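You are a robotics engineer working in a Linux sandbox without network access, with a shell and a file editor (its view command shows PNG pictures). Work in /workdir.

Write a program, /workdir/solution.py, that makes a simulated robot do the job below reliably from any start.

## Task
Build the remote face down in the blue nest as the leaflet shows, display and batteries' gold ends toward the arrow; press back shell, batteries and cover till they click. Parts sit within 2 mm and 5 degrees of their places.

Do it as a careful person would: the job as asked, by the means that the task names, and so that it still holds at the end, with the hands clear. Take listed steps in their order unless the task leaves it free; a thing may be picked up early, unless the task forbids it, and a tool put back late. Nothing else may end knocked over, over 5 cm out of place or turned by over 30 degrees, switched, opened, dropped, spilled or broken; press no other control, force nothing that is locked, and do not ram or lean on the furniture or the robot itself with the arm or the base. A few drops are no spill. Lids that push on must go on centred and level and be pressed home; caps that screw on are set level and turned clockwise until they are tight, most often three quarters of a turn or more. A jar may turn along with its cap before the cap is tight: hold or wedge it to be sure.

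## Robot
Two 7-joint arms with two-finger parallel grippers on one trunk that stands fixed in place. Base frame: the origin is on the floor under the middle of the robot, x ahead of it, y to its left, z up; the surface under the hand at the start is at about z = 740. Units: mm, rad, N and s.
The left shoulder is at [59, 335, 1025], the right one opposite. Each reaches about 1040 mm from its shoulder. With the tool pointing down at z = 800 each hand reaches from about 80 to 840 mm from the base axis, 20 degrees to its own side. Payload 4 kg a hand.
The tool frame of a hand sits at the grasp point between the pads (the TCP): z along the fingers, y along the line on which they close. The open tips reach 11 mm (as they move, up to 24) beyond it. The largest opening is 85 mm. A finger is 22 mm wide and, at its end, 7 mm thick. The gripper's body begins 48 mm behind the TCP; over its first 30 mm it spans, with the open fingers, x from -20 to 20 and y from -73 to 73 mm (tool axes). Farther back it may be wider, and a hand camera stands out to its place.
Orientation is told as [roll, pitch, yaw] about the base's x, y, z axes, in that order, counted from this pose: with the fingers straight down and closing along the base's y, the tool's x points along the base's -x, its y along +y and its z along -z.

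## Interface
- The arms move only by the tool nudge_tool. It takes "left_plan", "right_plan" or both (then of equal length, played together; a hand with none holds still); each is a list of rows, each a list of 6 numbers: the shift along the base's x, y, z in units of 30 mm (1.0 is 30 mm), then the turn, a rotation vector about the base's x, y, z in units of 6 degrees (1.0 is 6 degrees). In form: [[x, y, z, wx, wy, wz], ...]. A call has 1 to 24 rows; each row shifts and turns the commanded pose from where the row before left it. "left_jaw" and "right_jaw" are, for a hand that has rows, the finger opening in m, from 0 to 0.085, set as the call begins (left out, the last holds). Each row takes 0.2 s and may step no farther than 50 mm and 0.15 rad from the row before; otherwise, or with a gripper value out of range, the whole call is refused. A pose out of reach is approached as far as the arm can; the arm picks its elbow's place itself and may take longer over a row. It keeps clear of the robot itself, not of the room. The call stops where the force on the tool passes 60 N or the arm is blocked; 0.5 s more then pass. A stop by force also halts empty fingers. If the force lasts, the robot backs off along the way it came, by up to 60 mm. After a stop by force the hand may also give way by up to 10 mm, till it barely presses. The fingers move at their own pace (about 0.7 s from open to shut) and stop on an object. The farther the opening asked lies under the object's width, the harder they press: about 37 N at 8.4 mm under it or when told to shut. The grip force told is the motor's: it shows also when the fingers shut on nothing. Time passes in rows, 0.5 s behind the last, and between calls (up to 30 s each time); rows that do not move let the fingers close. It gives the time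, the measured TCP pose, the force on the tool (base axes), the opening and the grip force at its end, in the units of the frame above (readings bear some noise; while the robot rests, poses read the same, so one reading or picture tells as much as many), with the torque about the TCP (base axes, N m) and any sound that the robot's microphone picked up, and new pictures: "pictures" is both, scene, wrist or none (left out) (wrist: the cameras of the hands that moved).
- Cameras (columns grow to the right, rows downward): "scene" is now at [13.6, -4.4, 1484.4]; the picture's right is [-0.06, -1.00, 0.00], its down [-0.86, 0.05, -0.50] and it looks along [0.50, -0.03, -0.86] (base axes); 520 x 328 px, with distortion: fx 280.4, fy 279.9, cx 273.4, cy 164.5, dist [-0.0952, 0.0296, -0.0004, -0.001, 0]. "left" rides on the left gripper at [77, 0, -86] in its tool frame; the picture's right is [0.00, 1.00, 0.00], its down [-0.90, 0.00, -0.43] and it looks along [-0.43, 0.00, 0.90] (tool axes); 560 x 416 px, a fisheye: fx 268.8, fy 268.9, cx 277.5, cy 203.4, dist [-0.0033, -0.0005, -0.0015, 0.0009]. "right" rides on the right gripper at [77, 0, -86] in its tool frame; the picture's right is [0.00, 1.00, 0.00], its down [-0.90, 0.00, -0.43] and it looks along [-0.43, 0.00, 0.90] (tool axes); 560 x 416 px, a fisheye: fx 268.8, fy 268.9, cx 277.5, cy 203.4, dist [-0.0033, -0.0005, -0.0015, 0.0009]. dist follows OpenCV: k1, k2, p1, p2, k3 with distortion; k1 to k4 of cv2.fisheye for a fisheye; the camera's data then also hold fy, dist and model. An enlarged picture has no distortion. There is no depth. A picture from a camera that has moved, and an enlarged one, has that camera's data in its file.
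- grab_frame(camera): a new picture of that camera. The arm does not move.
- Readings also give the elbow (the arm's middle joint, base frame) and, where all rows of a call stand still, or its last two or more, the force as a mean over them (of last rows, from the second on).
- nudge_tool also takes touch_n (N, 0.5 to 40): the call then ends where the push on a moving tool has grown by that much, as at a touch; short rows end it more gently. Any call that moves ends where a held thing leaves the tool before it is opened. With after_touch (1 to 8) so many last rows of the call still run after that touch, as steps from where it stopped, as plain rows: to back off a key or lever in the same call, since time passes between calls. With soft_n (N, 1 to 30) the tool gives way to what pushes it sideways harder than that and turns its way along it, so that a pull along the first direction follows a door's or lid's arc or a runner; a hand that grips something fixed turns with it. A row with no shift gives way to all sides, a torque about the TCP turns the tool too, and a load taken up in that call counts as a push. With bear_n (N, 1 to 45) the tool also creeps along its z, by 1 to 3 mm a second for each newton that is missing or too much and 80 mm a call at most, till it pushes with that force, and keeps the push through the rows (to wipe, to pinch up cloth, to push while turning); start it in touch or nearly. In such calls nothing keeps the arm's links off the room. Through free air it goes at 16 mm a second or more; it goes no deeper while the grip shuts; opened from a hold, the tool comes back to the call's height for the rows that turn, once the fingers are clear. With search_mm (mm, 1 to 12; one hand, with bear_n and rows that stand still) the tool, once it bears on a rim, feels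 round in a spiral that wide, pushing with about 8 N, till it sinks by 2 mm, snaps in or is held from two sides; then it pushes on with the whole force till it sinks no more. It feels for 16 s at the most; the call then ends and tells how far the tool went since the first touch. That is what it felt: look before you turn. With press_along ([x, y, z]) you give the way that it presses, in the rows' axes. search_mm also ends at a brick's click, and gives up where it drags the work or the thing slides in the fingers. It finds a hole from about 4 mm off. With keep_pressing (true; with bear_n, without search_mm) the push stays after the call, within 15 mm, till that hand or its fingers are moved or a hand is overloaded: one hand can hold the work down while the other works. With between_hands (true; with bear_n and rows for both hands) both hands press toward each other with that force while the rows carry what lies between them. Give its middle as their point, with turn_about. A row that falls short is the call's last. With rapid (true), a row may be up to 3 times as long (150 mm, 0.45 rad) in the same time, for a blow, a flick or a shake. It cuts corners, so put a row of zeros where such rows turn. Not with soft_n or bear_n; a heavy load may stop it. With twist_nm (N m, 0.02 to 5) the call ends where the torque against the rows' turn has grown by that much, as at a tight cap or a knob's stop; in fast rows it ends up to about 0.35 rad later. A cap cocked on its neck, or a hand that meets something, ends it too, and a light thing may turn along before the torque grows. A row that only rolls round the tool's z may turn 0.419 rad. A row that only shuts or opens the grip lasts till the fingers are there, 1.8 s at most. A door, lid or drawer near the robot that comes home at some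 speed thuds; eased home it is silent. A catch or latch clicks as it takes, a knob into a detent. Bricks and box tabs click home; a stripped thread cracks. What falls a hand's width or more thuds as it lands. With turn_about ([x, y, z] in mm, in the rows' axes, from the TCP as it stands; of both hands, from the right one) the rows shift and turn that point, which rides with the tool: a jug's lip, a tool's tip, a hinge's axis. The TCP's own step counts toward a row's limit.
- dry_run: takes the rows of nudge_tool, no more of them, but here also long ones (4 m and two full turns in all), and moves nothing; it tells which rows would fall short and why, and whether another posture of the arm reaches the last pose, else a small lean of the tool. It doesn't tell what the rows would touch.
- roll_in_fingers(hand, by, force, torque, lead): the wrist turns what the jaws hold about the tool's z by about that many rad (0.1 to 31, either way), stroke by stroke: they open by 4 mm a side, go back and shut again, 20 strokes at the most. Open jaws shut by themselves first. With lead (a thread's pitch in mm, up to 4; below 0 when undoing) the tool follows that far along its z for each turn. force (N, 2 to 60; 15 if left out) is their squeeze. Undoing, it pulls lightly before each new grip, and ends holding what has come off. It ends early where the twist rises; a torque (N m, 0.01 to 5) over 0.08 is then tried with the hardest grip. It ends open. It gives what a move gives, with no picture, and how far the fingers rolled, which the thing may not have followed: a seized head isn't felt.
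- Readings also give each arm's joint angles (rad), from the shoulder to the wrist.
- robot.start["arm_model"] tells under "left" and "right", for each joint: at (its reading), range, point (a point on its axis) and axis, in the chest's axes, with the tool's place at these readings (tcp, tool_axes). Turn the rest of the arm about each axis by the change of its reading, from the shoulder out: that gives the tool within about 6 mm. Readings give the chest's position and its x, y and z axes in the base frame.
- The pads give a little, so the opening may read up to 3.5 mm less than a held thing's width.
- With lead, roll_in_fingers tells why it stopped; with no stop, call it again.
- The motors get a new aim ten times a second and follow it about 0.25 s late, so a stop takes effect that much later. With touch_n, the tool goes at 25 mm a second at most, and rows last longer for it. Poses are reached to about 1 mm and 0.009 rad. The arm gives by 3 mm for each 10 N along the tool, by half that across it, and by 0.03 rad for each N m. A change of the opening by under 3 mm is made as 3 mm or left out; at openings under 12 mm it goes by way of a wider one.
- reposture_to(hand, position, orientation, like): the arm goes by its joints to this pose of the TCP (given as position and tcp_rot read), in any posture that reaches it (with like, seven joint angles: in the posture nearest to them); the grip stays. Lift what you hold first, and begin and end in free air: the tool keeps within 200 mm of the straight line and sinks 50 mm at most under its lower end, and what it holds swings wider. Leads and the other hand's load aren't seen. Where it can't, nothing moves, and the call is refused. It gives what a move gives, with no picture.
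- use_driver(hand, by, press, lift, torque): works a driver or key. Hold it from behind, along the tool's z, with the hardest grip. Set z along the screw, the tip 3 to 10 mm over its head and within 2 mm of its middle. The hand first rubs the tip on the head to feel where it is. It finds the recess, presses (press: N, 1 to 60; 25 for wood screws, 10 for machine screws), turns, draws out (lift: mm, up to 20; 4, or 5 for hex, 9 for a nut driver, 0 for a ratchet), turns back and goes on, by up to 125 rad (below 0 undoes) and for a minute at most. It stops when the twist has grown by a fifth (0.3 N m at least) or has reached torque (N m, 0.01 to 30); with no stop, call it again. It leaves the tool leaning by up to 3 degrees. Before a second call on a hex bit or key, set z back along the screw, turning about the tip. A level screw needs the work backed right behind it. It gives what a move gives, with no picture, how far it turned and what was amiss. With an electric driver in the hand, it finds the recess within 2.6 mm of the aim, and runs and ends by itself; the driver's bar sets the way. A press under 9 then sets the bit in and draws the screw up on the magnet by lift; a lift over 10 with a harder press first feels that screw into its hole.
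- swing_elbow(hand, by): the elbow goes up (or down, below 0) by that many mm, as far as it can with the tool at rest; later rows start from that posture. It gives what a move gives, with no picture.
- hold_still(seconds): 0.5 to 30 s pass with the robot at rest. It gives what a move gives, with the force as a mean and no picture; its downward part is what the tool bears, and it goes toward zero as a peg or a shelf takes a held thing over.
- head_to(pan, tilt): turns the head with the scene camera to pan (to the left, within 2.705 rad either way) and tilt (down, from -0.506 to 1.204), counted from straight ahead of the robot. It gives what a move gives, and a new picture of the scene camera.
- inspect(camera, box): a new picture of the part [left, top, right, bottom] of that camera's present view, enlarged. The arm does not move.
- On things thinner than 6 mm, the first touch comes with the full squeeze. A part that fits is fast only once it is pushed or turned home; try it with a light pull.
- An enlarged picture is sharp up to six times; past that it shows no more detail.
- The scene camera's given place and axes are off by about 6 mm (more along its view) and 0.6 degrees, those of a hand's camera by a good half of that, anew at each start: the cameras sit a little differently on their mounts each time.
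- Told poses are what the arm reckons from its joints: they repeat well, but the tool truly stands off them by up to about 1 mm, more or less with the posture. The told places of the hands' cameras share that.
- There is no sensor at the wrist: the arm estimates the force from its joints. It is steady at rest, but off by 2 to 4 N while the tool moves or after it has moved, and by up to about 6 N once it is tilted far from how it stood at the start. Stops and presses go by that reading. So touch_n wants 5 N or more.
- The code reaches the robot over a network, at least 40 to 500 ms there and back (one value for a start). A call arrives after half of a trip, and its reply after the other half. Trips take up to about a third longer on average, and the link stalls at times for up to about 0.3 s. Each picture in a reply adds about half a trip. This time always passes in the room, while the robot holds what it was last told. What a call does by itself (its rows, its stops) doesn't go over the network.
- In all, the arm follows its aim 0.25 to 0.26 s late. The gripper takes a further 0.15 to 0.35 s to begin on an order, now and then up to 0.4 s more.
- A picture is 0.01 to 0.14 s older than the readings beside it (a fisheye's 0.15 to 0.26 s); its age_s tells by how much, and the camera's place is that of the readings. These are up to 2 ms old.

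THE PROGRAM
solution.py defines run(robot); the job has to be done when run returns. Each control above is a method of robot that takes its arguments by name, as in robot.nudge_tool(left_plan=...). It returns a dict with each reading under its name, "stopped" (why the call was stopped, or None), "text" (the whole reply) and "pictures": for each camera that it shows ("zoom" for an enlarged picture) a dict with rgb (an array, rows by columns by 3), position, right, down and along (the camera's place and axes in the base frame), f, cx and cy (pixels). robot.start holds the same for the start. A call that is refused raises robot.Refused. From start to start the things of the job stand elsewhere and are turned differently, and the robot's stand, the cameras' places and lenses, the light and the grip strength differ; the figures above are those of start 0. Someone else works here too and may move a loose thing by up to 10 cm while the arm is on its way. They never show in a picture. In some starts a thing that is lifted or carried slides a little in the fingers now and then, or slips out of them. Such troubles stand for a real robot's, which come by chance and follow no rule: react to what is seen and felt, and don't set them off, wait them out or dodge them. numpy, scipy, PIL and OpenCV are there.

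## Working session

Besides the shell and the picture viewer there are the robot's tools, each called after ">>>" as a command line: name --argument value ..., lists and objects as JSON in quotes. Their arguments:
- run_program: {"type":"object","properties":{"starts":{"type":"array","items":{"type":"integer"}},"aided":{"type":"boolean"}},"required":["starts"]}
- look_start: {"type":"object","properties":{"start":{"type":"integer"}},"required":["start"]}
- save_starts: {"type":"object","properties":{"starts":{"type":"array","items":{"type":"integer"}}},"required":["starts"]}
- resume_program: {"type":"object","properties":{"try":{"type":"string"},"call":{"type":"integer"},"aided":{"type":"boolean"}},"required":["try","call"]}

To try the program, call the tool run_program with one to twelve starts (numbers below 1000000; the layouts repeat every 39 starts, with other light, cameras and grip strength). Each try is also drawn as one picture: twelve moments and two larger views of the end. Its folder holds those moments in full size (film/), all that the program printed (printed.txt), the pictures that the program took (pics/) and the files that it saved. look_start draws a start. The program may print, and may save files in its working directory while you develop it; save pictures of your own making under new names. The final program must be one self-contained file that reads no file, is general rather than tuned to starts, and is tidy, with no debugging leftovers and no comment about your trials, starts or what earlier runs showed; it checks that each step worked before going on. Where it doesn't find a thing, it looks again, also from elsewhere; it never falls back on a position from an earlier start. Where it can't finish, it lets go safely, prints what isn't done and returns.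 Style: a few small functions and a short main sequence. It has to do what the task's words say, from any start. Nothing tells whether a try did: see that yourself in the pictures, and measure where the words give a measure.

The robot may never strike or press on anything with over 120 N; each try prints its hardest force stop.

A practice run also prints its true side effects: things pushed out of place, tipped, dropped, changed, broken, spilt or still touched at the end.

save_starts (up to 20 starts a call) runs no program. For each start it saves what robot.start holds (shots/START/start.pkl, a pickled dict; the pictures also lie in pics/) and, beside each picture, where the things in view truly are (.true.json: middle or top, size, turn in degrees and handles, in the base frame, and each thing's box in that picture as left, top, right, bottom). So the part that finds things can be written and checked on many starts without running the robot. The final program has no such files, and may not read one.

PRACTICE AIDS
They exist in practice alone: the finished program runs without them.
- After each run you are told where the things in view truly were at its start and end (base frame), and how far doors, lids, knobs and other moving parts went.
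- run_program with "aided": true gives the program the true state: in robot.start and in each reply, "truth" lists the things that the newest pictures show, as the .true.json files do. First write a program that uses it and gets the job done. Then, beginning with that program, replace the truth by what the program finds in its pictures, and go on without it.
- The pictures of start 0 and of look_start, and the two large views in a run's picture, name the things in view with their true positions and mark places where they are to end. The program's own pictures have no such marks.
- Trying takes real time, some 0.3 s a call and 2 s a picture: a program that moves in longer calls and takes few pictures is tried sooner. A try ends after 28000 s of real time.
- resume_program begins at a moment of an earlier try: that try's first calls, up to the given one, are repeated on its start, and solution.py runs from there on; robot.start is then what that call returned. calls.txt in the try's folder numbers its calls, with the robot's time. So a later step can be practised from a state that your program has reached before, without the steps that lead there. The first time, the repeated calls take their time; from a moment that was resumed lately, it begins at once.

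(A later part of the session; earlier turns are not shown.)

```bash
cd /workdir && cat src/4_bench.py
```

```text
# ---------------------------------------------------------------- the bench


@dataclass(eq=False)
class Part:
    """seat: its place in the front shell's frame. proud: how much higher it rests until it is pressed home.
    drop: how far above its seat the fingers may have to stop. covers: the shapes that it hides or shuts in.
    pose: where it was last seen."""
    name: str
    shape: Shape
    seat: np.ndarray
    proud: float = 0.0
    drop: float = 0.0
    covers: tuple = ()
    pose: np.ndarray = None
    done: bool = False
    clicked: bool = False
    coaxed: int = 0
    settled: int = 0
    viewpoint: np.ndarray = 0
    failed: list = field(default_factory=list)


class Bench:
    """What is known of the room, and the ways of the arms through it. shell: where the front shell sits or is to sit.
    held: the part in the fingers and its grasp. wedge: a part that may be caught in the display, the display and its
    pose in that part's frame."""

    def __init__(self, robot):
        self.robot, self.arms = robot, [Arm(robot, 'left'), Arm(robot, 'right')]
        self.nest = self.leaflet = self.shell = self.held = self.wedge = None
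        self.parts = [
            Part('front shell', FRONT, pose()),
            Part('display', DISPLAY, pose(45.5, 0, 0.7), drop=4),
            Part('keypad', KEYPAD, pose(-13, 0, -0.9), drop=5),
            Part('infrared window', WINDOW, pose(72.3, 0, 2)),
            Part('circuit board', BOARD, pose(-1, 0, 5), covers=(DISPLAY, KEYPAD, WINDOW)),
            Part('back shell', BACK, pose(0, 0, 4.6), proud=2, covers=(WINDOW, BOARD)),
            Part('first battery', BATTERY, pose(-46, 12, 14), proud=5),
            Part('second battery', BATTERY, pose(-46, -12, 14), proud=5),
            Part('battery cover', COVER, pose(-45, 0, 15.2), proud=2, covers=(BATTERY,))]

    def other(self, arm):
        return self.arms[arm is self.arms[0]]

    def others(self, *parts):
        return [other for other in self.parts if other not in parts and other.pose is not None]

    def seats(self, part):
        return [self.shell @ part.seat @ pose(yaw=yaw) for yaw in ((0, 180) if part.shape.twin else (0,))]

    def offset(self, part, T):
        """How a pose lies relative to the part's seat: x, y, z, yaw, pitch and roll."""
        return min((six(inv(seat) @ T) for seat in self.seats(part)), key=lambda off: abs(off[3]))

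    def set_shell(self, T):
        x, y, _, yaw, _, _ = six(T)
        self.shell = pose(x, y, self.nest[2, 3], yaw)

    def clash(self, points, *parts):
        """How far the points would have to rise to clear all but those parts."""
        near = [other for other in self.others(*parts) if norm(points[:, :2] - other.pose[:2, 3], axis=1).min() < 85]
        return max([sunk(points, self.nest, FIXTURES)] + [sunk(points, other.pose, other.shape.boxes) for other in near])

    def intrusion(self, T):
        """How far a hand reaches into the leaflet; below 0 if it is clear."""
        x, y, z = carried(inv(self.leaflet) @ T, np.r_[BULK, spots((-4, 4), (-45, 45), -15)]).T
        return np.min([x - LEAFLET_SLOPE * z, 215 - abs(y), 265 - z], axis=0).max()

    def parking(self, arm):
        return pose(370, 280 * arm.side + self.nest[1, 3] / 2, 1020, 20 * arm.side)

    def strain(self, arm, T):
        """How awkward a pose is for an arm; infinite if it cannot take it."""
        bulk = carried(T, BULK)
        other = self.parking(self.other(arm))[:2, 3] - [30, 0]
        if not arm.reaches(T) or norm(bulk[:, :2] - other, axis=1).min() < 150 or sunk(bulk, self.nest, FIXTURES, 5) > -8:
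            return np.inf
        intrusion, wall = self.intrusion(T), 615 - arm.side * (arm.elbow(T)[1] - self.nest[1, 3])
        if intrusion > -10 or wall < 70 or not (10 < arm.bend(T) < 110 or arm.side * T[1, 2] > 0.85):
            return np.inf
        tight = max(0, intrusion + 35) / 5 + max(0, 130 - wall) / 15 + max(0, norm(arm.wrist(T)) - 690) / 50
        return (tilt(T) / 30) ** 2 + tight - arm.side * T[1, 3] / 1000

    def roomy(self, arm, T):
        """The nearest pose from which the hand can turn all the way round."""
        x, y, z = cruising(T)[:3, 3]
        out = np.array([min(x, self.nest[0, 3] - 40), np.clip(y, self.nest[1, 3] - 330, self.nest[1, 3] + 330)]) - arm.shoulder[:2]
        swing = 310 * np.sin(np.radians(tilt(T)))
        out *= np.clip(norm(out), min(320 + swing, 510), max(700 - swing, 510)) / norm(out)
        return pose(*(arm.shoulder[:2] + out), z, *six(T)[3:])

    def travel(self, arm, T, opening=None, alone=True):
        """Goes up, across and down to a pose, with the other arm out of the way."""
        if alone:
            self.park(self.other(arm))
        if arm.awry:
            clear = self.roomy(arm, arm.aim)
            arm.move(cruising(arm.aim), raised(clear, max(0, CRUISE + 80 - clear[2, 3])), step=20, touch_n=30)
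            arm.unfold()
        start, end = arm.unwound(cruising(arm.aim)), arm.unwound(cruising(T))
        grazing = self.leaflet is not None and max(self.intrusion(pose(*way)) for way in np.linspace(start, end, 20)) > -10
        detour = [self.roomy(arm, arm.aim), self.roomy(arm, T)] if grazing or abs(end[3] - start[3]) > 25 else []
        arm.move(cruising(arm.aim), *detour, cruising(T), T, opening=opening, rest=2)

    def park(self, arm):
        if norm(arm.aim[:3, 3] - self.parking(arm)[:3, 3]) > 10:
            self.travel(arm, self.parking(arm), alone=False)


# ---------------------------------------------------------------- finding things


def plans_of(bench, views):
    """The views from above, for the part of the table that the leaflet does not hide."""
    def allowed(eye, points):
        eye, ends = (carried(inv(bench.leaflet), p) @ [[1, 0, 0], [0, 1, 0], [-LEAFLET_SLOPE, 0, 1]] for p in (eye, points))
        crossing = eye + (ends - eye) * eye[0] / np.minimum(eye[0] - ends[..., :1], -1)
        hidden = (ends[..., 0] > 0) & (abs(crossing[..., 1]) < 215) & (crossing[..., 2] < 275)
        return ~hidden & (abs(points[..., :2] - bench.nest[:2, 3]) < [390, 600]).all(-1)
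    return [Plan(view, allowed) for view in views]


def spot_nest(bench):
    """A first idea of where the nest is, from the head."""
    for pan in (0.0, 0.3, -0.3):
        bench.robot.head_to(pan=pan, tilt=0.87)
        view = View(bench.robot.inspect(camera='scene', box=[150, 44, 390, 284])['pictures']['zoom'])
        for score, T in Plan(view, lambda eye, points: points[..., 0] < 820).search(NEST, 1):
            if score > 0.4:
                bench.nest = pose(*T[:3, 3])
                return
    raise Setback('the nest was not found')


def overlook(bench, arm, point, turn=15):
    """A wide view from high above a point of the table."""
    out = point - arm.shoulder[:2]
    out *= np.clip(norm(out), 300, 580) / norm(out)
    camera = pose(*(out + arm.shoulder[:2]), TABLE + 350, np.degrees(np.arctan2(out[1], out[0])) + turn * arm.side)
    bench.travel(arm, camera @ pose(77, 0, -86), 85)
    return arm.look(carried(camera, [110, 0, -350]), 460)


def survey(bench, shift=0):
    return [overlook(bench, arm, bench.nest[:2, 3] + [x + shift, (y + shift) * arm.side])
            for arm in bench.arms for x, y in ((-190, 330), (-10, 330), (-10, 110), (-190, 110))]


def spot_leaflet(bench, views):
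    """Finds the middle of the leaflet's foot, by the white within its outline."""
    feet = [bench.nest @ pose(x, y, -12, yaw) for x, y, yaw in product(range(80, 230, 7), range(-192, 193, 12), range(-21, 22, 3))]

    def whiteness(inset):
        rim = spots([inset], range(-200, 201, 20), max(0, inset) / LEAFLET_SLOPE)
        rim += [(z * LEAFLET_SLOPE, (210 - inset) * side, z) for z in range(10, 135, 13) for side in (1, -1)]
        points = np.array([carried(foot, rim) for foot in feet])
        shown = [view.shows(points) for view in views]
        white = sum(sample(colour_share(view.tints, 'white'), view.pixels(points)) * mask for view, mask in zip(views, shown))
        return (white / np.maximum(sum(shown), 1)).mean(1)
    scores = whiteness(4) - whiteness(-7)
    if scores.max() < 0.25:
        raise Setback('the leaflet was not found')
    bench.leaflet = feet[scores.argmax()]


def viewpoint(bench, arm, target, turn, aside, distance=175):
    """A pose from which the hand's camera looks down at a point, leaning toward the shoulder as far as is needed."""
    out = target - arm.shoulder
    frame = pose(*target, np.degrees(np.arctan2(out[1], out[0])))
    hand = pose(yaw=turn * arm.side) @ pose(77 - 0.22 * distance, aside, distance - 86)
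    return min((frame @ pose(pitch=-lean) @ hand for lean in range(0, 41, 4)), key=lambda T: bench.strain(arm, T))


def close_views(bench, part, target, size):
    """Two views of a point from side by side: by the arm that has it easiest, but not as the part was last looked at."""
    ways = []
    for arm, turn, middle in product(bench.arms, (30, 105, 180, 255), (0, 45, -45)):
        poses = [viewpoint(bench, arm, target, turn, middle + aside) for aside in (-42, 42)]
        cost = sum(bench.strain(arm, T) for T in poses) + arm.distance(poses[0]) / 400 + abs(middle) / 45
        ways.append((cost + 2 * (norm(poses[0] - part.viewpoint) < 10), arm, poses))
    cost, arm, poses = min(ways, key=lambda way: way[0])
    part.viewpoint, views = poses[0], []
    for T in poses if cost < np.inf else ():
        bench.travel(arm, T, 85)
        views.append(arm.look(target, size))
    return views


def measure_nest(bench, plans):
    """Sets both hands' cameras right on the nest, and takes the nest's pose from them."""
    found = candidates(plans, NEST)
    if not found:
        raise Setback('the nest was not found')
    x, y, _, yaw, _, _ = six(found[0][1])
    bench.nest, seen = pose(x, y, TABLE + 12, yaw), []
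    for arm in bench.arms:
        views = []
        for turn, aside, distance in ((30, 0, 260), (30, -30, 175), (120, 0, 175), (210, 30, 175), (295, 0, 175)):
            T = viewpoint(bench, arm, bench.nest[:3, 3], turn, aside, distance)
            if bench.strain(arm, T) < np.inf:
                bench.travel(arm, T, 85)
                views.append(arm.look(bench.nest[:3, 3], 230))
        seen.append(calibrate(arm, views, bench.nest))
    bench.nest = bench.shell = seen[0] @ pose(*six(inv(seen[0]) @ seen[1]) / 2)


def overlapped(bench, part, T):
    """The other parts within whose outline the middle of a pose lies."""
    return [other for other in bench.others(part) if sunk(T[None, :3, 3], other.pose, other.shape.boxes) > -999]


def doubtful(bench, part, T):
    """Whether what looks like the part at that pose may well be a piece of another part."""
    astray = norm(bench.offset(part, T)[:2]) > 10
    return part.shape is not DISPLAY and any(not other.done or astray and sunk(T[None, :3, 3], other.pose, other.shape.boxes) > 4
                                             for other in overlapped(bench, part, T))


def leads(bench, part, plans):
    """Where the plans' views may show the part, the likeliest first: score, shape and pose."""
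    found = []
    for shape in (WINDOW, FALLEN_WINDOW) if part.shape in WINDOWS else (part.shape,):
        for score, T in candidates(plans, shape):
            within = overlapped(bench, part, T)
            taken = any(other.shape is shape for other in within)
            if not taken and all(norm(T[:3, 3] - lead[2][:3, 3]) > 8 or lead[1] is not shape for lead in found):
                found.append((score / (2 if within and shape is not DISPLAY else 1), shape, T))
    return sorted((lead for lead in found if lead[0] > 0.12), key=lambda lead: -lead[0])


def drift(bench, views):
    """What to apply to poses from these views so that the nest in them comes to lie on the known one."""
    return bench.nest @ inv(fit(views, NEST, bench.nest, (2, 1.2, 0.7, 0.5), (0.7, 0.7, 0.5, 0.2, 0.1, 0.1))[0])


def examine(bench, part, guess):
    """Looks closely where the part should be. Tells whether it was there."""
    at_nest = norm(guess[:2, 3] - bench.nest[:2, 3]) < 85
    views = close_views(bench, part, (bench.nest if at_nest else guess)[:3, 3], 230 if at_nest else 2 * max(part.shape.size) + 70)
    if not views:
        return False
    if at_nest and bench.parts[0].done and part.shape not in (BACK, COVER):
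        follow_shell(bench, views)

    def check(shape, T):
        off = bench.offset(part, T)
        seen, T = (IN_PLACE.get(shape, shape), raised(T, max(0, -off[2]))) if norm(off[:4]) < 4 else (shape, T)
        T, agreement = best_fit(views, seen, T, (5, 5, seen.bob, 8, seen.sway, seen.sway))
        buried = soft(sunk(carried(T, shape.underside), bench.nest, FIXTURES, -2) - shape.hollow, 2, 4)
        score = agreement * (0.6 + 0.4 * colour_score(views, seen, T)) * (1 - 0.4 * buried)
        return score * (0.8 if doubtful(bench, part, T) else 1) - seen.least, shape, T
    best = check(part.shape, guess)
    if best[0] < 0.28:
        found = leads(bench, part, plans_of(bench, views))[:4]
        best = max([best] + [check(shape, T) for _, shape, T in found], key=lambda lead: lead[0])
    if best[0] < 0:
        return False
    _, part.shape, part.pose = best
    if at_nest:
        part.pose = drift(bench, views) @ part.pose
    return True


def follow_shell(bench, views):
    """Updates where the shell sits within the play of the nest. If one end rides on the nest's blocks, it is slid back;
    if it is gone, the work begins anew."""
    front, back = (next(part for part in bench.parts if part.shape is shape) for shape in (FRONT, BACK))
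    top, shape = (back, BACK) if back.done else (front, RIM)
    shift = drift(bench, views)
    guess = inv(shift) @ bench.shell @ top.seat
    T, agreement = fit(views, shape, guess, (1.5, 1, 0.7, 0.5), (1, 1, 0.2, 0.6, 0.05, 0.05))
    for pitch in (1.5, -1.5) if agreement < 0.96 and top.coaxed < 5 else ():
        riding, better = best_fit(views, shape, T @ pose(z=2, pitch=pitch), (4, 4, 2, 3, 2, 3))
        off = inv(bench.nest @ top.seat) @ shift @ riding
        if better > max(0.7, agreement + 0.04) and carried(off, shape.underside)[:, 2].max() > 2.8:
            top.pose, top.coaxed, bench.shell = shift @ riding, top.coaxed + 1, bench.nest
            slide(bench, top, bench.nest @ top.seat @ inv(off), 58 * np.sign(off[2, 0]))
            top.pose = bench.nest @ top.seat
            raise Setback('the shell had left its seat')
    if agreement > 0.38:
        bench.set_shell(shift @ T)
    elif not back.done:
        for part in bench.parts:
            part.pose, part.done = None if part.done and part is not front else part.pose, False
        bench.shell = bench.nest
        raise Setback('the front shell has left the nest')


def locate(bench, part):
    """Finds the part: where it was last seen, else round there, else anywhere on the table."""
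    last = part.pose
    if last is not None and examine(bench, part, last):
        return
    part.pose = None
    for shift in (0, 60) if last is None else (None, 0, 60):
        if shift is None:
            arm = min(bench.arms, key=lambda arm: norm(arm.shoulder - last[:3, 3]))
            views = [overlook(bench, arm, last[:2, 3] + [-70, y]) for y in (-50, 50)]
        else:
            views = survey(bench, shift)
        for _, part.shape, T in leads(bench, part, plans_of(bench, views))[:3]:
            if examine(bench, part, T):
                return
    raise Setback(f'the {part.name} was not found')


def take_stock(bench, shift):
    """Finds the nest and all parts."""
    for arm in bench.arms:
        arm.unfold()
    spot_nest(bench)
    views = survey(bench, shift)
    spot_leaflet(bench, views)
    measure_nest(bench, plans_of(bench, views))
    plans, unsure = plans_of(bench, views), []
    for part in sorted(bench.parts, key=lambda part: -part.shape.size[0]):
        score, part.shape, part.pose = (leads(bench, part, plans) or [(0, part.shape, None)])[0]
        if score < 0.3:
            unsure.append(part)
    for part in unsure:
        with suppress(Setback):
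            locate(bench, part)
```

```bash
cd /workdir && cat src/2_vision.py src/9_debug.py; ls runs/059_start59
```

```text
# ---------------------------------------------------------------- seeing


def soft(value, low, high):
    return np.clip((value - low) / (high - low), 0, 1)


def sample(image, pixels):
    return cv2.remap(image, pixels.astype(np.float32), None, cv2.INTER_LINEAR, borderMode=cv2.BORDER_REPLICATE)


class View:
    """An enlarged picture, with the camera that took it and, for a hand's camera, the arm."""

    def __init__(self, picture, arm=None):
        self.arm, self.rgb = arm, picture['rgb']
        self.focal, self.centre = picture['f'], np.array([picture['cx'], picture['cy']])
        self.told = camera_pose(picture)
        self.smooth = cv2.GaussianBlur(self.rgb.astype(np.float32) + 8, (0, 0), 1.0)
        self.light = np.log(self.smooth)
        self.clear = np.pad(np.ones(np.subtract(self.rgb.shape[:2], 10), np.uint8), 5)
        if arm:
            self.hand, self.opening = arm.pose, arm.opening

    @property
    def camera(self):
        return self.told @ self.arm.camera_error if self.arm else self.told

    def pixels(self, points):
        seen = carried(inv(self.camera), points)
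        return self.centre + self.focal * seen[..., :2] / np.maximum(seen[..., 2:], 1)

    def shows(self, points):
        """Which points lie in the picture and not behind the gripper or a blanked thing."""
        column, row = np.moveaxis(self.pixels(points).clip(0, np.array(self.clear.shape[::-1]) - 1).astype(int), -1, 0)
        clear = self.clear[row, column] > 0
        if self.arm:
            eye = carried(inv(self.hand), self.camera[:3, 3])
            ray = carried(inv(self.hand), points) - eye
            for x in (-12, 12):
                share = (x - eye[0]) / np.maximum(ray[..., 0], 1e-3)
                gap, z = self.opening / 2 - abs(eye[1] + share * ray[..., 1]), eye[2] + share * ray[..., 2]
                clear &= (share > 1) | (z < -tip(self.opening) - 1) | (gap > np.where(z > 15, min(8, self.opening / 8), 0.7)) & (z < 42)
        return clear

    def blank(self, shape, T):
        """Leaves out what lies behind a thing from now on."""
        length, width, height = np.add(shape.size, 1)
        corners = product((-length, length), (-width, width), (shape.underside[0, 2], height))
        cv2.fillConvexPoly(self.clear, cv2.convexHull(self.pixels(carried(T, list(corners))).astype(np.int32)), 0)

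    @cached_property
    def tints(self):
        """Red and blue against green, and lightness, all counted from the table's."""
        red, green, blue = np.moveaxis(self.light, 2, 0)
        tints = np.dstack([red - green, blue - green, (red + green + blue) / 3])
        table = tints[(abs(tints[..., 0] + 0.18) < 0.1) & (abs(tints[..., 1] + 0.1) < 0.07)]
        return tints - (np.median(table, 0) if len(table) > 3000 else [-0.18, -0.1, np.median(tints[..., 2])])


def camera_pose(picture):
    left, _, right = np.linalg.svd(np.column_stack([picture['right'], picture['down'], picture['along']]))
    T = pose(*picture['position'])
    T[:3, :3] = left @ right
    return T


def colour_share(tints, colour):
    """From 0 to 1, how surely the tints are of that colour."""
    red, blue, light = np.moveaxis(tints, -1, 0)
    tests = {
        'other': lambda: 1 - tests['white'](),
        'white': lambda: soft(np.hypot(red - 0.15, blue - 0.1), 0.11, 0.06) * soft(light, -0.3, 0.1),
        'grey': lambda: soft(np.hypot(red - 0.09, blue - 0.16), 0.1, 0.05) * soft(light, -0.3, -0.05),
        'blue': lambda: soft(blue - red, 0.25, 0.45) * soft(blue, 0.2, 0.3),
        'green': lambda: soft(red + blue, -0.05, -0.25) * soft(red, 0.1, 0),
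        'gold': lambda: soft(red - blue, 0.4, 0.7) * soft(2 * red + 1.6 * blue, 0.1, -0.1),
        'orange': lambda: soft(red - blue, 0.3, 0.55) * soft(red, 0.3, 0.4) * soft(2 * red + 1.6 * blue, 0, 0.2),
        'red': lambda: soft(red, 0.3, 0.55) * soft(blue, -0.1, 0.05)}
    return tests[colour]().astype(np.float32)


def outline(shape, T, eye):
    """The edge samples as they stand out for an eye: points and tangents in the part's frame, and shades.
    Where a side shows as so thin a strip that its two edges cannot be told apart, they are left out."""
    eye = carried(inv(T), eye)
    roll = pose(roll=np.degrees(np.arctan2(-eye[1], eye[2])) if shape.rolls else 0)[:3, :3]
    eye = eye @ roll
    x, y, low, high, nx, ny, shade = shape.edges.T
    strip = (nx * (eye[0] - x) + ny * (eye[1] - y)) * (high - low) / eye[2]
    plain = (strip < 0.3) | (strip > 1.1) | (shade >= RED)
    points, tangents = np.c_[x, y, np.where(strip > 0, low, high)], np.c_[-ny, nx, 0 * nx]
    return points[plain] @ roll.T, tangents[plain] @ roll.T, shade[plain].astype(int)


def peak(curves, merit):
    """For each curve, the place and height of its summit of most merit; the height is 0 where it has none."""
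    before, here, after = curves[:, :-2], curves[:, 1:-1], curves[:, 2:]
    merit = merit[:, 1:-1] * (here >= before) * (here >= after)
    best = np.arange(len(curves)), merit.argmax(1)
    before, here, after = before[best], here[best], after[best]
    return best[1] + 1 + np.clip((before - after) / np.minimum(before - 2 * here + after, -1e-6) / 2, -0.5, 0.5), here * (merit[best] > 0)


def match(view, shape, T, reach):
    """Seeks each edge sample within reach of where T puts it. Gives the samples in view, the pixels at which they
    were found, their normals per mm and how clear they were."""
    points, tangents, shade = outline(shape, T, view.camera[:3, 3])
    shown = view.shows(carried(T, points))
    if shown.sum() < 3:
        return np.zeros((0, 3)), np.zeros((0, 2)), np.zeros((0, 2)), np.zeros(0)
    points, tangents, shade = points[shown], tangents[shown], shade[shown]
    pixels = view.pixels(carried(T, points))
    along = view.pixels(carried(T, points + tangents)) - pixels
    along /= norm(along, axis=1, keepdims=True)
    inward = np.c_[along[:, 1], -along[:, 0]]
    scale = view.focal / carried(inv(view.camera) @ T, points)[:, 2].clip(20)
    span = int(reach * np.median(scale)) + 4
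    steps = np.arange(-span, span + 1)
    tracks = pixels[:, None] + inward[:, None] * steps[:, None]
    profile = sum(sample(view.smooth, tracks + aside * along[:, None]) for aside in (-1.5, 0, 1.5)) / 3
    slope = np.gradient(np.log(profile), axis=1)
    strength = np.where(shade[:, None] == ANY, norm(slope, axis=2) / 1.5, (slope * CONTRASTS[shade, None]).sum(2))
    rough, height = peak(strength, np.sqrt(strength.clip(0, 0.15)) * np.exp(-(steps / span) ** 2))
    steep = norm(np.gradient(profile, axis=1), axis=2)
    near = (abs(steps + span - rough[:, None]) < 0.7 * scale[:, None] + 1) * steep
    fine, found = peak(steep, near)
    shift = np.where(found > 0, fine, rough) - span
    return points, pixels + inward * shift[:, None], inward / scale[:, None], soft(height, 0.008, 0.03)


def misses(view, T, matched):
    """By how many mm the samples miss the edges that were found."""
    points, pixels, normals, _ = matched
    return ((view.pixels(carried(T, points)) - pixels) * normals).sum(1)


def solve(errors, weights, start, doubt, slack):
    """Least squares that ignores errors far beyond slack, with a pull of the unknowns toward 0 within doubt."""
    x, doubt = np.array(start, float), np.array(doubt, float)
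    now = errors(x)
    slopes = np.column_stack([(errors(x + step) - now) / 0.01 for step in np.eye(len(x)) * 0.01])
    for widen in (4, 2, 1, 1):
        trust = weights / (1 + (now / slack / widen) ** 2) / (slack + 0.25) ** 2
        step = -np.linalg.solve((slopes.T * trust) @ slopes + np.diag(doubt ** -2.0), (slopes.T * trust) @ now + x / doubt ** 2)
        x, now = x + step, now + slopes @ step
    return x


def fit(views, shape, guess, reaches, doubt, shift=(0, 0)):
    """The pose that lays the shape's edges on those in the views, and the share of them that then agree."""
    x = np.r_[shift, 0, 0, 0, 0]
    for reach in reaches:
        matches = [match(view, shape, guess @ pose(*x), reach) for view in views]

        def errors(x):
            T = guess @ pose(*x)
            return np.concatenate([misses(view, T, matched) for view, matched in zip(views, matches)])
        weights = np.concatenate([matched[3] for matched in matches])
        x = solve(errors, weights, x, doubt, reach / 3)
    agree = weights * soft(abs(errors(x)), 0.7, 0.35)
    return guess @ pose(*x), agree.sum() / max(len(agree), len(shape.edges) / 2)


def best_fit(views, shape, guess, doubt):
    """The best of several fits round the guess, since a single one may catch on a neighbouring edge."""
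    fits = [fit(views, shape, guess, (1.2, 0.7, 0.5), doubt, shift) for shift in product((0, 1.3, -1.3), repeat=2)]
    return max(fits + [fit(views, shape, guess, (4, 3, 2, 1.2, 0.7, 0.5), doubt)], key=lambda found: found[1])


def calibrate(arm, views, nest):
    """Finds how the hand's camera sits on its mount from several views of the nest. Gives the nest's pose."""
    x, seen = np.zeros(9), [fit([view], NEST, nest, (10, 6, 3, 1.5, 0.8), (9, 9, 5, 5, 1, 1))[0] for view in views]

    def errors(x):
        arm.camera_error = pose(*x[:6])
        return np.concatenate([misses(view, nest @ pose(x[6], x[7], 0, x[8]), matched) for view, matched in zip(views, matches)])
    for reach in (0.8, 1.5, 0.8, 0.5):
        matches = [match(view, NEST, T, reach) for view, T in zip(views, seen)]
        x = solve(errors, np.concatenate([matched[3] for matched in matches]), x, (4, 4, 4, 0.5, 0.5, 0.5, 20, 20, 9), reach)
        errors(x)
        seen = [nest @ pose(x[6], x[7], 0, x[8])] * len(views)
    return seen[0]


def colour_score(views, shape, T):
    """How well the colours at T are those of the shape."""
    scores = []
    for colour, points in shape.colours.items():
        points = carried(T, points)
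        shares = [colour_share(sample(view.tints, view.pixels(points)[None])[0], colour)[view.shows(points)] for view in views]
        scores.append(max(share.sum() / len(points) for share in shares))
    return np.prod(scores)


class Plan:
    """A view redrawn from straight above at 1 mm a pixel, with how strongly edges run in each of 16 directions."""
    HALF, LEVEL = 330, TABLE + 11

    def __init__(self, view, allowed):
        self.view = view
        ray = view.camera[:3, :3] @ [*(np.array(view.rgb.shape[1::-1]) / 2 - view.centre) / view.focal, 1]
        self.corner = (view.camera[:3, 3] + ray * (self.LEVEL - view.camera[2, 3]) / ray[2])[:2] - self.HALF
        cells = np.moveaxis(np.mgrid[:2 * self.HALF, :2 * self.HALF], 0, 2)
        points = np.dstack([cells + self.corner, np.full(cells.shape[:2], self.LEVEL)])
        pixels, self.shown = view.pixels(points), view.shows(points)
        self.allowed = self.shown & allowed(view.camera[:3, 3], points)
        self.tints = sample(view.tints, pixels)
        light = sample(view.light, pixels)
        slope = np.stack([cv2.Sobel(light, -1, 0, 1), cv2.Sobel(light, -1, 1, 0)], -1) / 8
        steepest = np.take_along_axis(slope, norm(slope, axis=3).argmax(2)[..., None, None], 2)[:, :, 0]
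        self.edges = np.stack([self.directions(slope.mean(2), False), self.directions(steepest, True)])

    def directions(self, slope, either_way):
        size = norm(slope, axis=2)
        clear, layers = soft(size, 0.015, 0.06) * self.shown, []
        for turn in np.arange(16) * np.pi / 8:
            facing = -(slope @ np.float32([np.cos(turn), np.sin(turn)])) / (size + 1e-6)
            layer = clear * soft(abs(facing) if either_way else facing, 0.8, 0.96)
            layers.append(cv2.GaussianBlur(cv2.dilate(np.uint8(255 * layer), np.ones((3, 3))), (0, 0), 1.0))
        return np.stack(layers)

    def search(self, shape, count=3):
        """The likeliest level poses of the shape, with their scores."""
        size = 2 * self.HALF
        shares = {colour: cv2.blur(colour_share(self.tints, colour) * self.allowed, (3, 3)) for colour in shape.colours}
        main, anchor = next(iter(shape.colours.items()))
        anchor = np.mean(anchor, 0)[:2]
        blot = max(3, int(np.ptp(shape.colours[main], axis=0).min(initial=99, where=[True, True, False])))
        cells = 2 * np.argwhere(cv2.blur(shares[main], (blot, blot))[::2, ::2] > 0.3)
        if not len(cells):
            return []
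        cells = cells[::1 + len(cells) // 8000] @ [size, 1]
        edges = shape.edges[::1 + len(shape.edges) // 100]
        yaws = np.arange(0, 180 if shape.twin else 360, np.clip(250 / max(shape.size[:2]), 4, 10))
        scores = np.zeros((len(yaws), len(cells)))
        for score, yaw in zip(scores, yaws):
            turn = pose(yaw=yaw)[:2, :2]

            def taken(image, points, layers=0):
                offsets = np.round((points[:, :2] - anchor) @ turn.T).astype(int) @ [size, 1] + layers * size * size
                return image.ravel().take(cells[:, None] + offsets, mode='clip').mean(1)
            facing = np.degrees(np.arctan2(edges[:, 5], edges[:, 4])) + yaw + 180 * (edges[:, 6] == DARK)
            layers = np.round(facing / 22.5).astype(int) % 16 + 16 * ~np.isin(edges[:, 6], (LIGHT, DARK))
            score += taken(self.edges, edges, layers) / 255
            score += sum(taken(shares[c], np.array(p)) for c, p in shape.colours.items()) / len(shares) / 2
        found = []
        for _ in range(count):
            i, j = np.unravel_index(scores.argmax(), scores.shape)
            at = pose(*(self.corner + divmod(cells[j], size)), self.LEVEL - shape.edges[:, 3].mean(), yaws[i])
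            found.append((scores[i, j], at @ pose(*-anchor)))
            near = np.hypot(cells // size - cells[j] // size, cells % size - cells[j] % size) < 12
            scores[np.ix_(abs((yaws - yaws[i] + 180) % 360 - 180) < 30, near)] = 0
        return found


def candidates(plans, shape):
    """Poses at which the plans' views may show the shape, with their scores, the best first."""
    views, found = [plan.view for plan in plans], []
    hits = sorted(((score, T, plan.view) for plan in plans for score, T in plan.search(shape)), key=lambda hit: -hit[0])
    for _, T, view in hits[:12]:
        ray = T[:3, 3] - view.camera[:3, 3]
        near = [v for v in views if v.shows(carried(T, shape.edges[:, :3])).mean() > 0.5] or [view]
        guesses = [pose(*ray * (TABLE + height - T[2, 3]) / ray[2]) @ T for height in (1, 7, 13, 19)]
        T, agreement = max((fit(near, shape, guess, (4, 3, 2, 1.2, 0.7), (5, 5, 4, 8, shape.sway, shape.sway)) for guess in guesses), key=lambda f: f[1])
        if TABLE - 6 < T[2, 3] < TABLE + 42 and tilt(T) < 40:
            found.append((agreement * (0.3 + 0.7 * colour_score(near, shape, T)), T))
    return sorted(found, key=lambda f: -f[0])


# ================= DEBUG (not part of the final program)
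import pickle, traceback, time as _time, sys as _sys
np.set_printoptions(suppress=True, linewidth=220, precision=2)
import io
_out, _print = io.StringIO(), print
def print(*a): _print(*a, file=_out)
LOG, TAG, B, MOVES = [], ['start'], [None], []
def _rel(T):
    b = B[0]
    return six(inv(b.nest) @ T).round(1) if b and b.nest is not None and T is not None else None
_read = Arm.read
def _read2(self, reply):
    self.reply = reply
    return _read(self, reply)
Arm.read = _read2
_look = Arm.look
def _look2(self, target, size):
    v = _look(self, target, size)
    v.index = len(LOG)
    LOG.append(dict(rgb=v.rgb, f=v.focal, cx=v.centre[0], cy=v.centre[1], position=v.told[:3, 3], right=v.told[:3, 0], down=v.told[:3, 1], along=v.told[:3, 2],
                    tag=' '.join(TAG[-2:]), hand=self.name, H=v.hand, jaw=v.opening, truth=self.reply.get('truth'), fits=[], cal=self.camera_error))
    return v
Arm.look = _look2
_move = Arm.move
def _move2(self, *g, **k):
    try:
        return _move(self, *g, **k)
    finally:
        r = self.reply; h = self.name
        MOVES.append((h, self.pose, r[h + '_elbow'], r[h + '_joint angles'], B[0].nest if B[0] else None))
        heard = [l for l in r['text'].split('\n') if 'heard' in l]
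        if r['stopped'] or heard or 'touch_n' in k or 'bear_n' in k or (not g and 'opening' in k) or (g and norm(g[-1][:3, 3] - self.pose[:3, 3]) > 2):
            print(f"      mv {h[0]} t{r['time']:.0f}", _rel(self.pose), 'miss', (self.pose[:3, 3] - g[-1][:3, 3]).round(1) if g else '', 'F', r[h + '_wrist_force'], 'w', r[h + '_grip_width'], r[h + '_finger_force'], (r['stopped'] or '')[:90 if 'search_mm' not in k else 400], heard or '', r['text'][:300].replace(chr(10), '|') if 'bear_n' in k else '')
Arm.move = _move2

_rep = Arm.unfold
def _rep2(self):
    _rep(self); print('      unfold', self.name, six(self.pose).round(), self.reply[self.name + '_joint angles'], self.reply['stopped'])
Arm.unfold = _rep2
_fit = fit
NAMES = {id(v): k for k, v in list(globals().items()) if isinstance(v, Shape)}
NAMES.update({id(v): NAMES[id(k)] for k, v in IN_PLACE.items()})
def fit(views, shape, guess, *a, **k):
    T, q = _fit(views, shape, guess, *a, **k)
    who = _sys._getframe(1).f_code.co_name
    if who == 'measure_grip': NAMES[id(shape)] = NAMES[id(B[0].held[0].shape)]
    if who not in ('<genexpr>', '<listcomp>', 'candidates', 'calibrate', 'best_fit'): _note(who, views, shape, guess, T, q)
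    return T, q
def _note(who, views, shape, guess, T, q):
    for v in views:
        if hasattr(v, 'index'): LOG[v.index]['fits'].append((who, NAMES.get(id(shape)), T, q, guess))
    print(f"      fit {who} {NAMES.get(id(shape))} {[getattr(v, 'index', -1) for v in views]} q{q:.2f}", _rel(T), 'd', six(inv(guess) @ T).round(1))
_best_fit = best_fit
def best_fit(views, shape, guess, *a):
    T, q = _best_fit(views, shape, guess, *a)
    _note(_sys._getframe(1).f_code.co_name, views, shape, guess, T, q)
    return T, q
def _wrap(name):
    f = globals()[name]
    def g(*a, **k):
        part = next((x for x in a if isinstance(x, Part)), None)
        if isinstance(a[0], Bench): B[0] = a[0]
        gr = next((x for x in a if isinstance(x, Grasp)), None)
        if name in ('push_out', 'brace'): print('      caught', six(a[-1]).round(1), 'host', _rel(a[1].pose))
        print('  ' * (len(TAG) - 1) + name, part.name if part else '', (gr.arm.name, six(gr.hand).round(1), gr.width, round(gr.cost, 1)) if gr else '')
        TAG.append(name + (' ' + part.name.split()[0] if part else ''))
        try:
            return f(*a, **k)
        finally:
            TAG.pop()
            b = B[0]
            if name == 'locate' and part.pose is not None:
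                off = b.offset(part, part.pose)
                print('      =>', part.name, NAMES[id(part.shape)], _rel(part.pose), ('off %s' % off.round(1)) if norm(off[:2]) < 30 else '')
            if name == 'take_stock' and b.nest is not None:
                print('nest', six(b.nest), 'leaflet', _rel(b.leaflet), [six(arm.camera_error) for arm in b.arms])
                for p in b.parts: print('   ', p.name, NAMES[id(p.shape)], _rel(p.pose))
    globals()[name] = g
for _n in ('take_stock', 'measure_nest', 'survey', 'locate', 'pick', 'insert', 'set_aside', 'press', 'stand_up', 'slide', 'untangle', 'work_loose', 'brace', 'push_out'):
    if _n in globals(): _wrap(_n)
_run = run
def run(robot):
    try:
        _run(robot)
    except Exception:
        traceback.print_exc(file=_out)
    finally:
        for z in LOG: z['rgb'] = cv2.imencode('.jpg', np.ascontiguousarray(z['rgb']), [1, 97])[1]
        pickle.dump(LOG, open('log.pkl', 'wb'))
        pickle.dump(MOVES, open('moves.pkl', 'wb'))
        b = B[0]
        if b: pickle.dump(dict(nest=b.nest, leaflet=b.leaflet, cal=[a.camera_error for a in b.arms], parts=[(NAMES[id(p.shape)], p.pose) for p in b.parts]), open('state.pkl', 'wb'))
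        print('cpu', round(_time.process_time()), 'MB', __import__('resource').getrusage(0).ru_maxrss // 1024, 'pictures', len(LOG), 'done', [p.name for p in b.parts if p.done] if b else None)
        open('dbg.txt', 'w').write(_out.getvalue())
        _print(_out.getvalue().splitlines()[-2][:60])
calls.txt
dbg.txt
film
film.png
log.pkl
moves.pkl
pics
printed.txt
solution.py
state.pkl
```

```bash
cd /workdir && cat runs/059_start59/printed.txt | tail -30; grep -n -i -A14 "pick display" runs/059_start59/dbg.txt | cut -c1-200 | head -90; grep -n "=> display\|ready_for\|examine DISPLAY\|check DISPLAY" runs/059_start59/dbg.txt | cut -c1-200
```

```text
The remote is built.
49:pick display ('left', array([-12.3,   0. ,  24.4, 180. ,  12. ,   0. ]), 38, np.float64(0.5))
50:      fit pick DISPLAY [30] q0.91 [ 49.  215.6   0.2  -0.2   0.4   0.2] d [ 0.1  0.   0.  -0.   0.  -0. ]
51-      mv l t204 [ 37.2 215.   24.1 179.9  11.7   0. ] miss [ 0.3 -0.5  0.1] F [-0.2, 1.7, 0.1] w 44.4 0.2   
52-      mv l t206 [ 37.3 215.5  24.6 179.8  11.8  -0.2] miss  F [-1.2, 2.2, -0.1] w 37.9 17.3   
53-insert  
54-      fit measure_grip DISPLAY [31] q0.90 [46.1 -0.3 26.7 -0.3 -0.   0. ] d [ 0.5  0.6  0.  -0.2 -0.  -0.1]
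55-      fit measure_grip DISPLAY [31] q0.90 [46.2 -0.3 26.8 -0.3 -0.3 -0.3] d [ 0.6  0.6  0.2 -0.1 -0.3 -0.5]
56-      fit drift NEST [31] q0.67 [ 0.1  0.7 -0.  -0.  -0.   0. ] d [ 0.1  0.7 -0.  -0.  -0.   0. ]
57-      fit measure_grip DISPLAY [32] q0.90 [45.7  0.7 11.8 -0.4  0.1  0.1] d [-0.3 -0.3  0.1 -0.1  0.1 -0.1]
58-      fit measure_grip DISPLAY [32] q0.90 [45.8  0.7 11.9 -0.3 -0.1 -0.2] d [-0.2 -0.3  0.3 -0.  -0.1 -0.4]
59-      fit drift NEST [32] q0.65 [-0.1  0.4  0.  -0.  -0.   0. ] d [-0.1  0.4  0.  -0.  -0.   0. ]
60-      mv l t215 [  33.9   -0.1   28.1 -179.7   12.5   -0.1] miss [0.3 0.1 6.2] F [-0.4, 0.5, 1.0] w 37.9 17.1 stopped in row 6 (left hand): the force on the tool changed by as much as was asked; th
61-      mv l t217 [ 33.1   0.1  28.8 179.8  12.   -0.2] miss  F [0.5, 0.1, 0.7] w 43.2 0.0   
62-locate display 
63-      fit drift NEST [33, 34] q0.96 [-0.4  0.3 -0.1 -0.1 -0.1 -0. ] d [-0.4  0.3 -0.1 -0.1 -0.1 -0. ]
64-      fit follow_shell RIM [33, 34] q1.00 [-0.7  0.4 -0.1 -0.2 -0.1 -0. ] d [-0.5  0.2  0.   0.   0.   0. ]
47:      fit check DISPLAY [28, 29] q0.89 [ 48.8 215.5   0.2  -0.1   0.4   0.2] d [-0.5  0.8  0.9  0.2 -3.6  0.8]
48:      => display DISPLAY [ 48.8 215.5   0.2  -0.1   0.4   0.2] 
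65:      fit check DISPLAY [33, 34] q0.87 [44.6  0.3  0.8 -0.5 -0.4 -0. ] d [-1.   0.   0.1 -0.4 -0.4 -0. ]
67:      => display DISPLAY [45.   0.1  0.9 -0.3 -0.3 -0. ] off [-0.2 -0.1  0.2 -0.3 -0.3 -0. ]
131:      fit check DISPLAY [53, 54] q0.93 [45.4 -0.1 -0.2 -0.6 -1.7  0.9] d [ 0.4 -0.1 -1.1 -0.3 -1.4  0.9]
```

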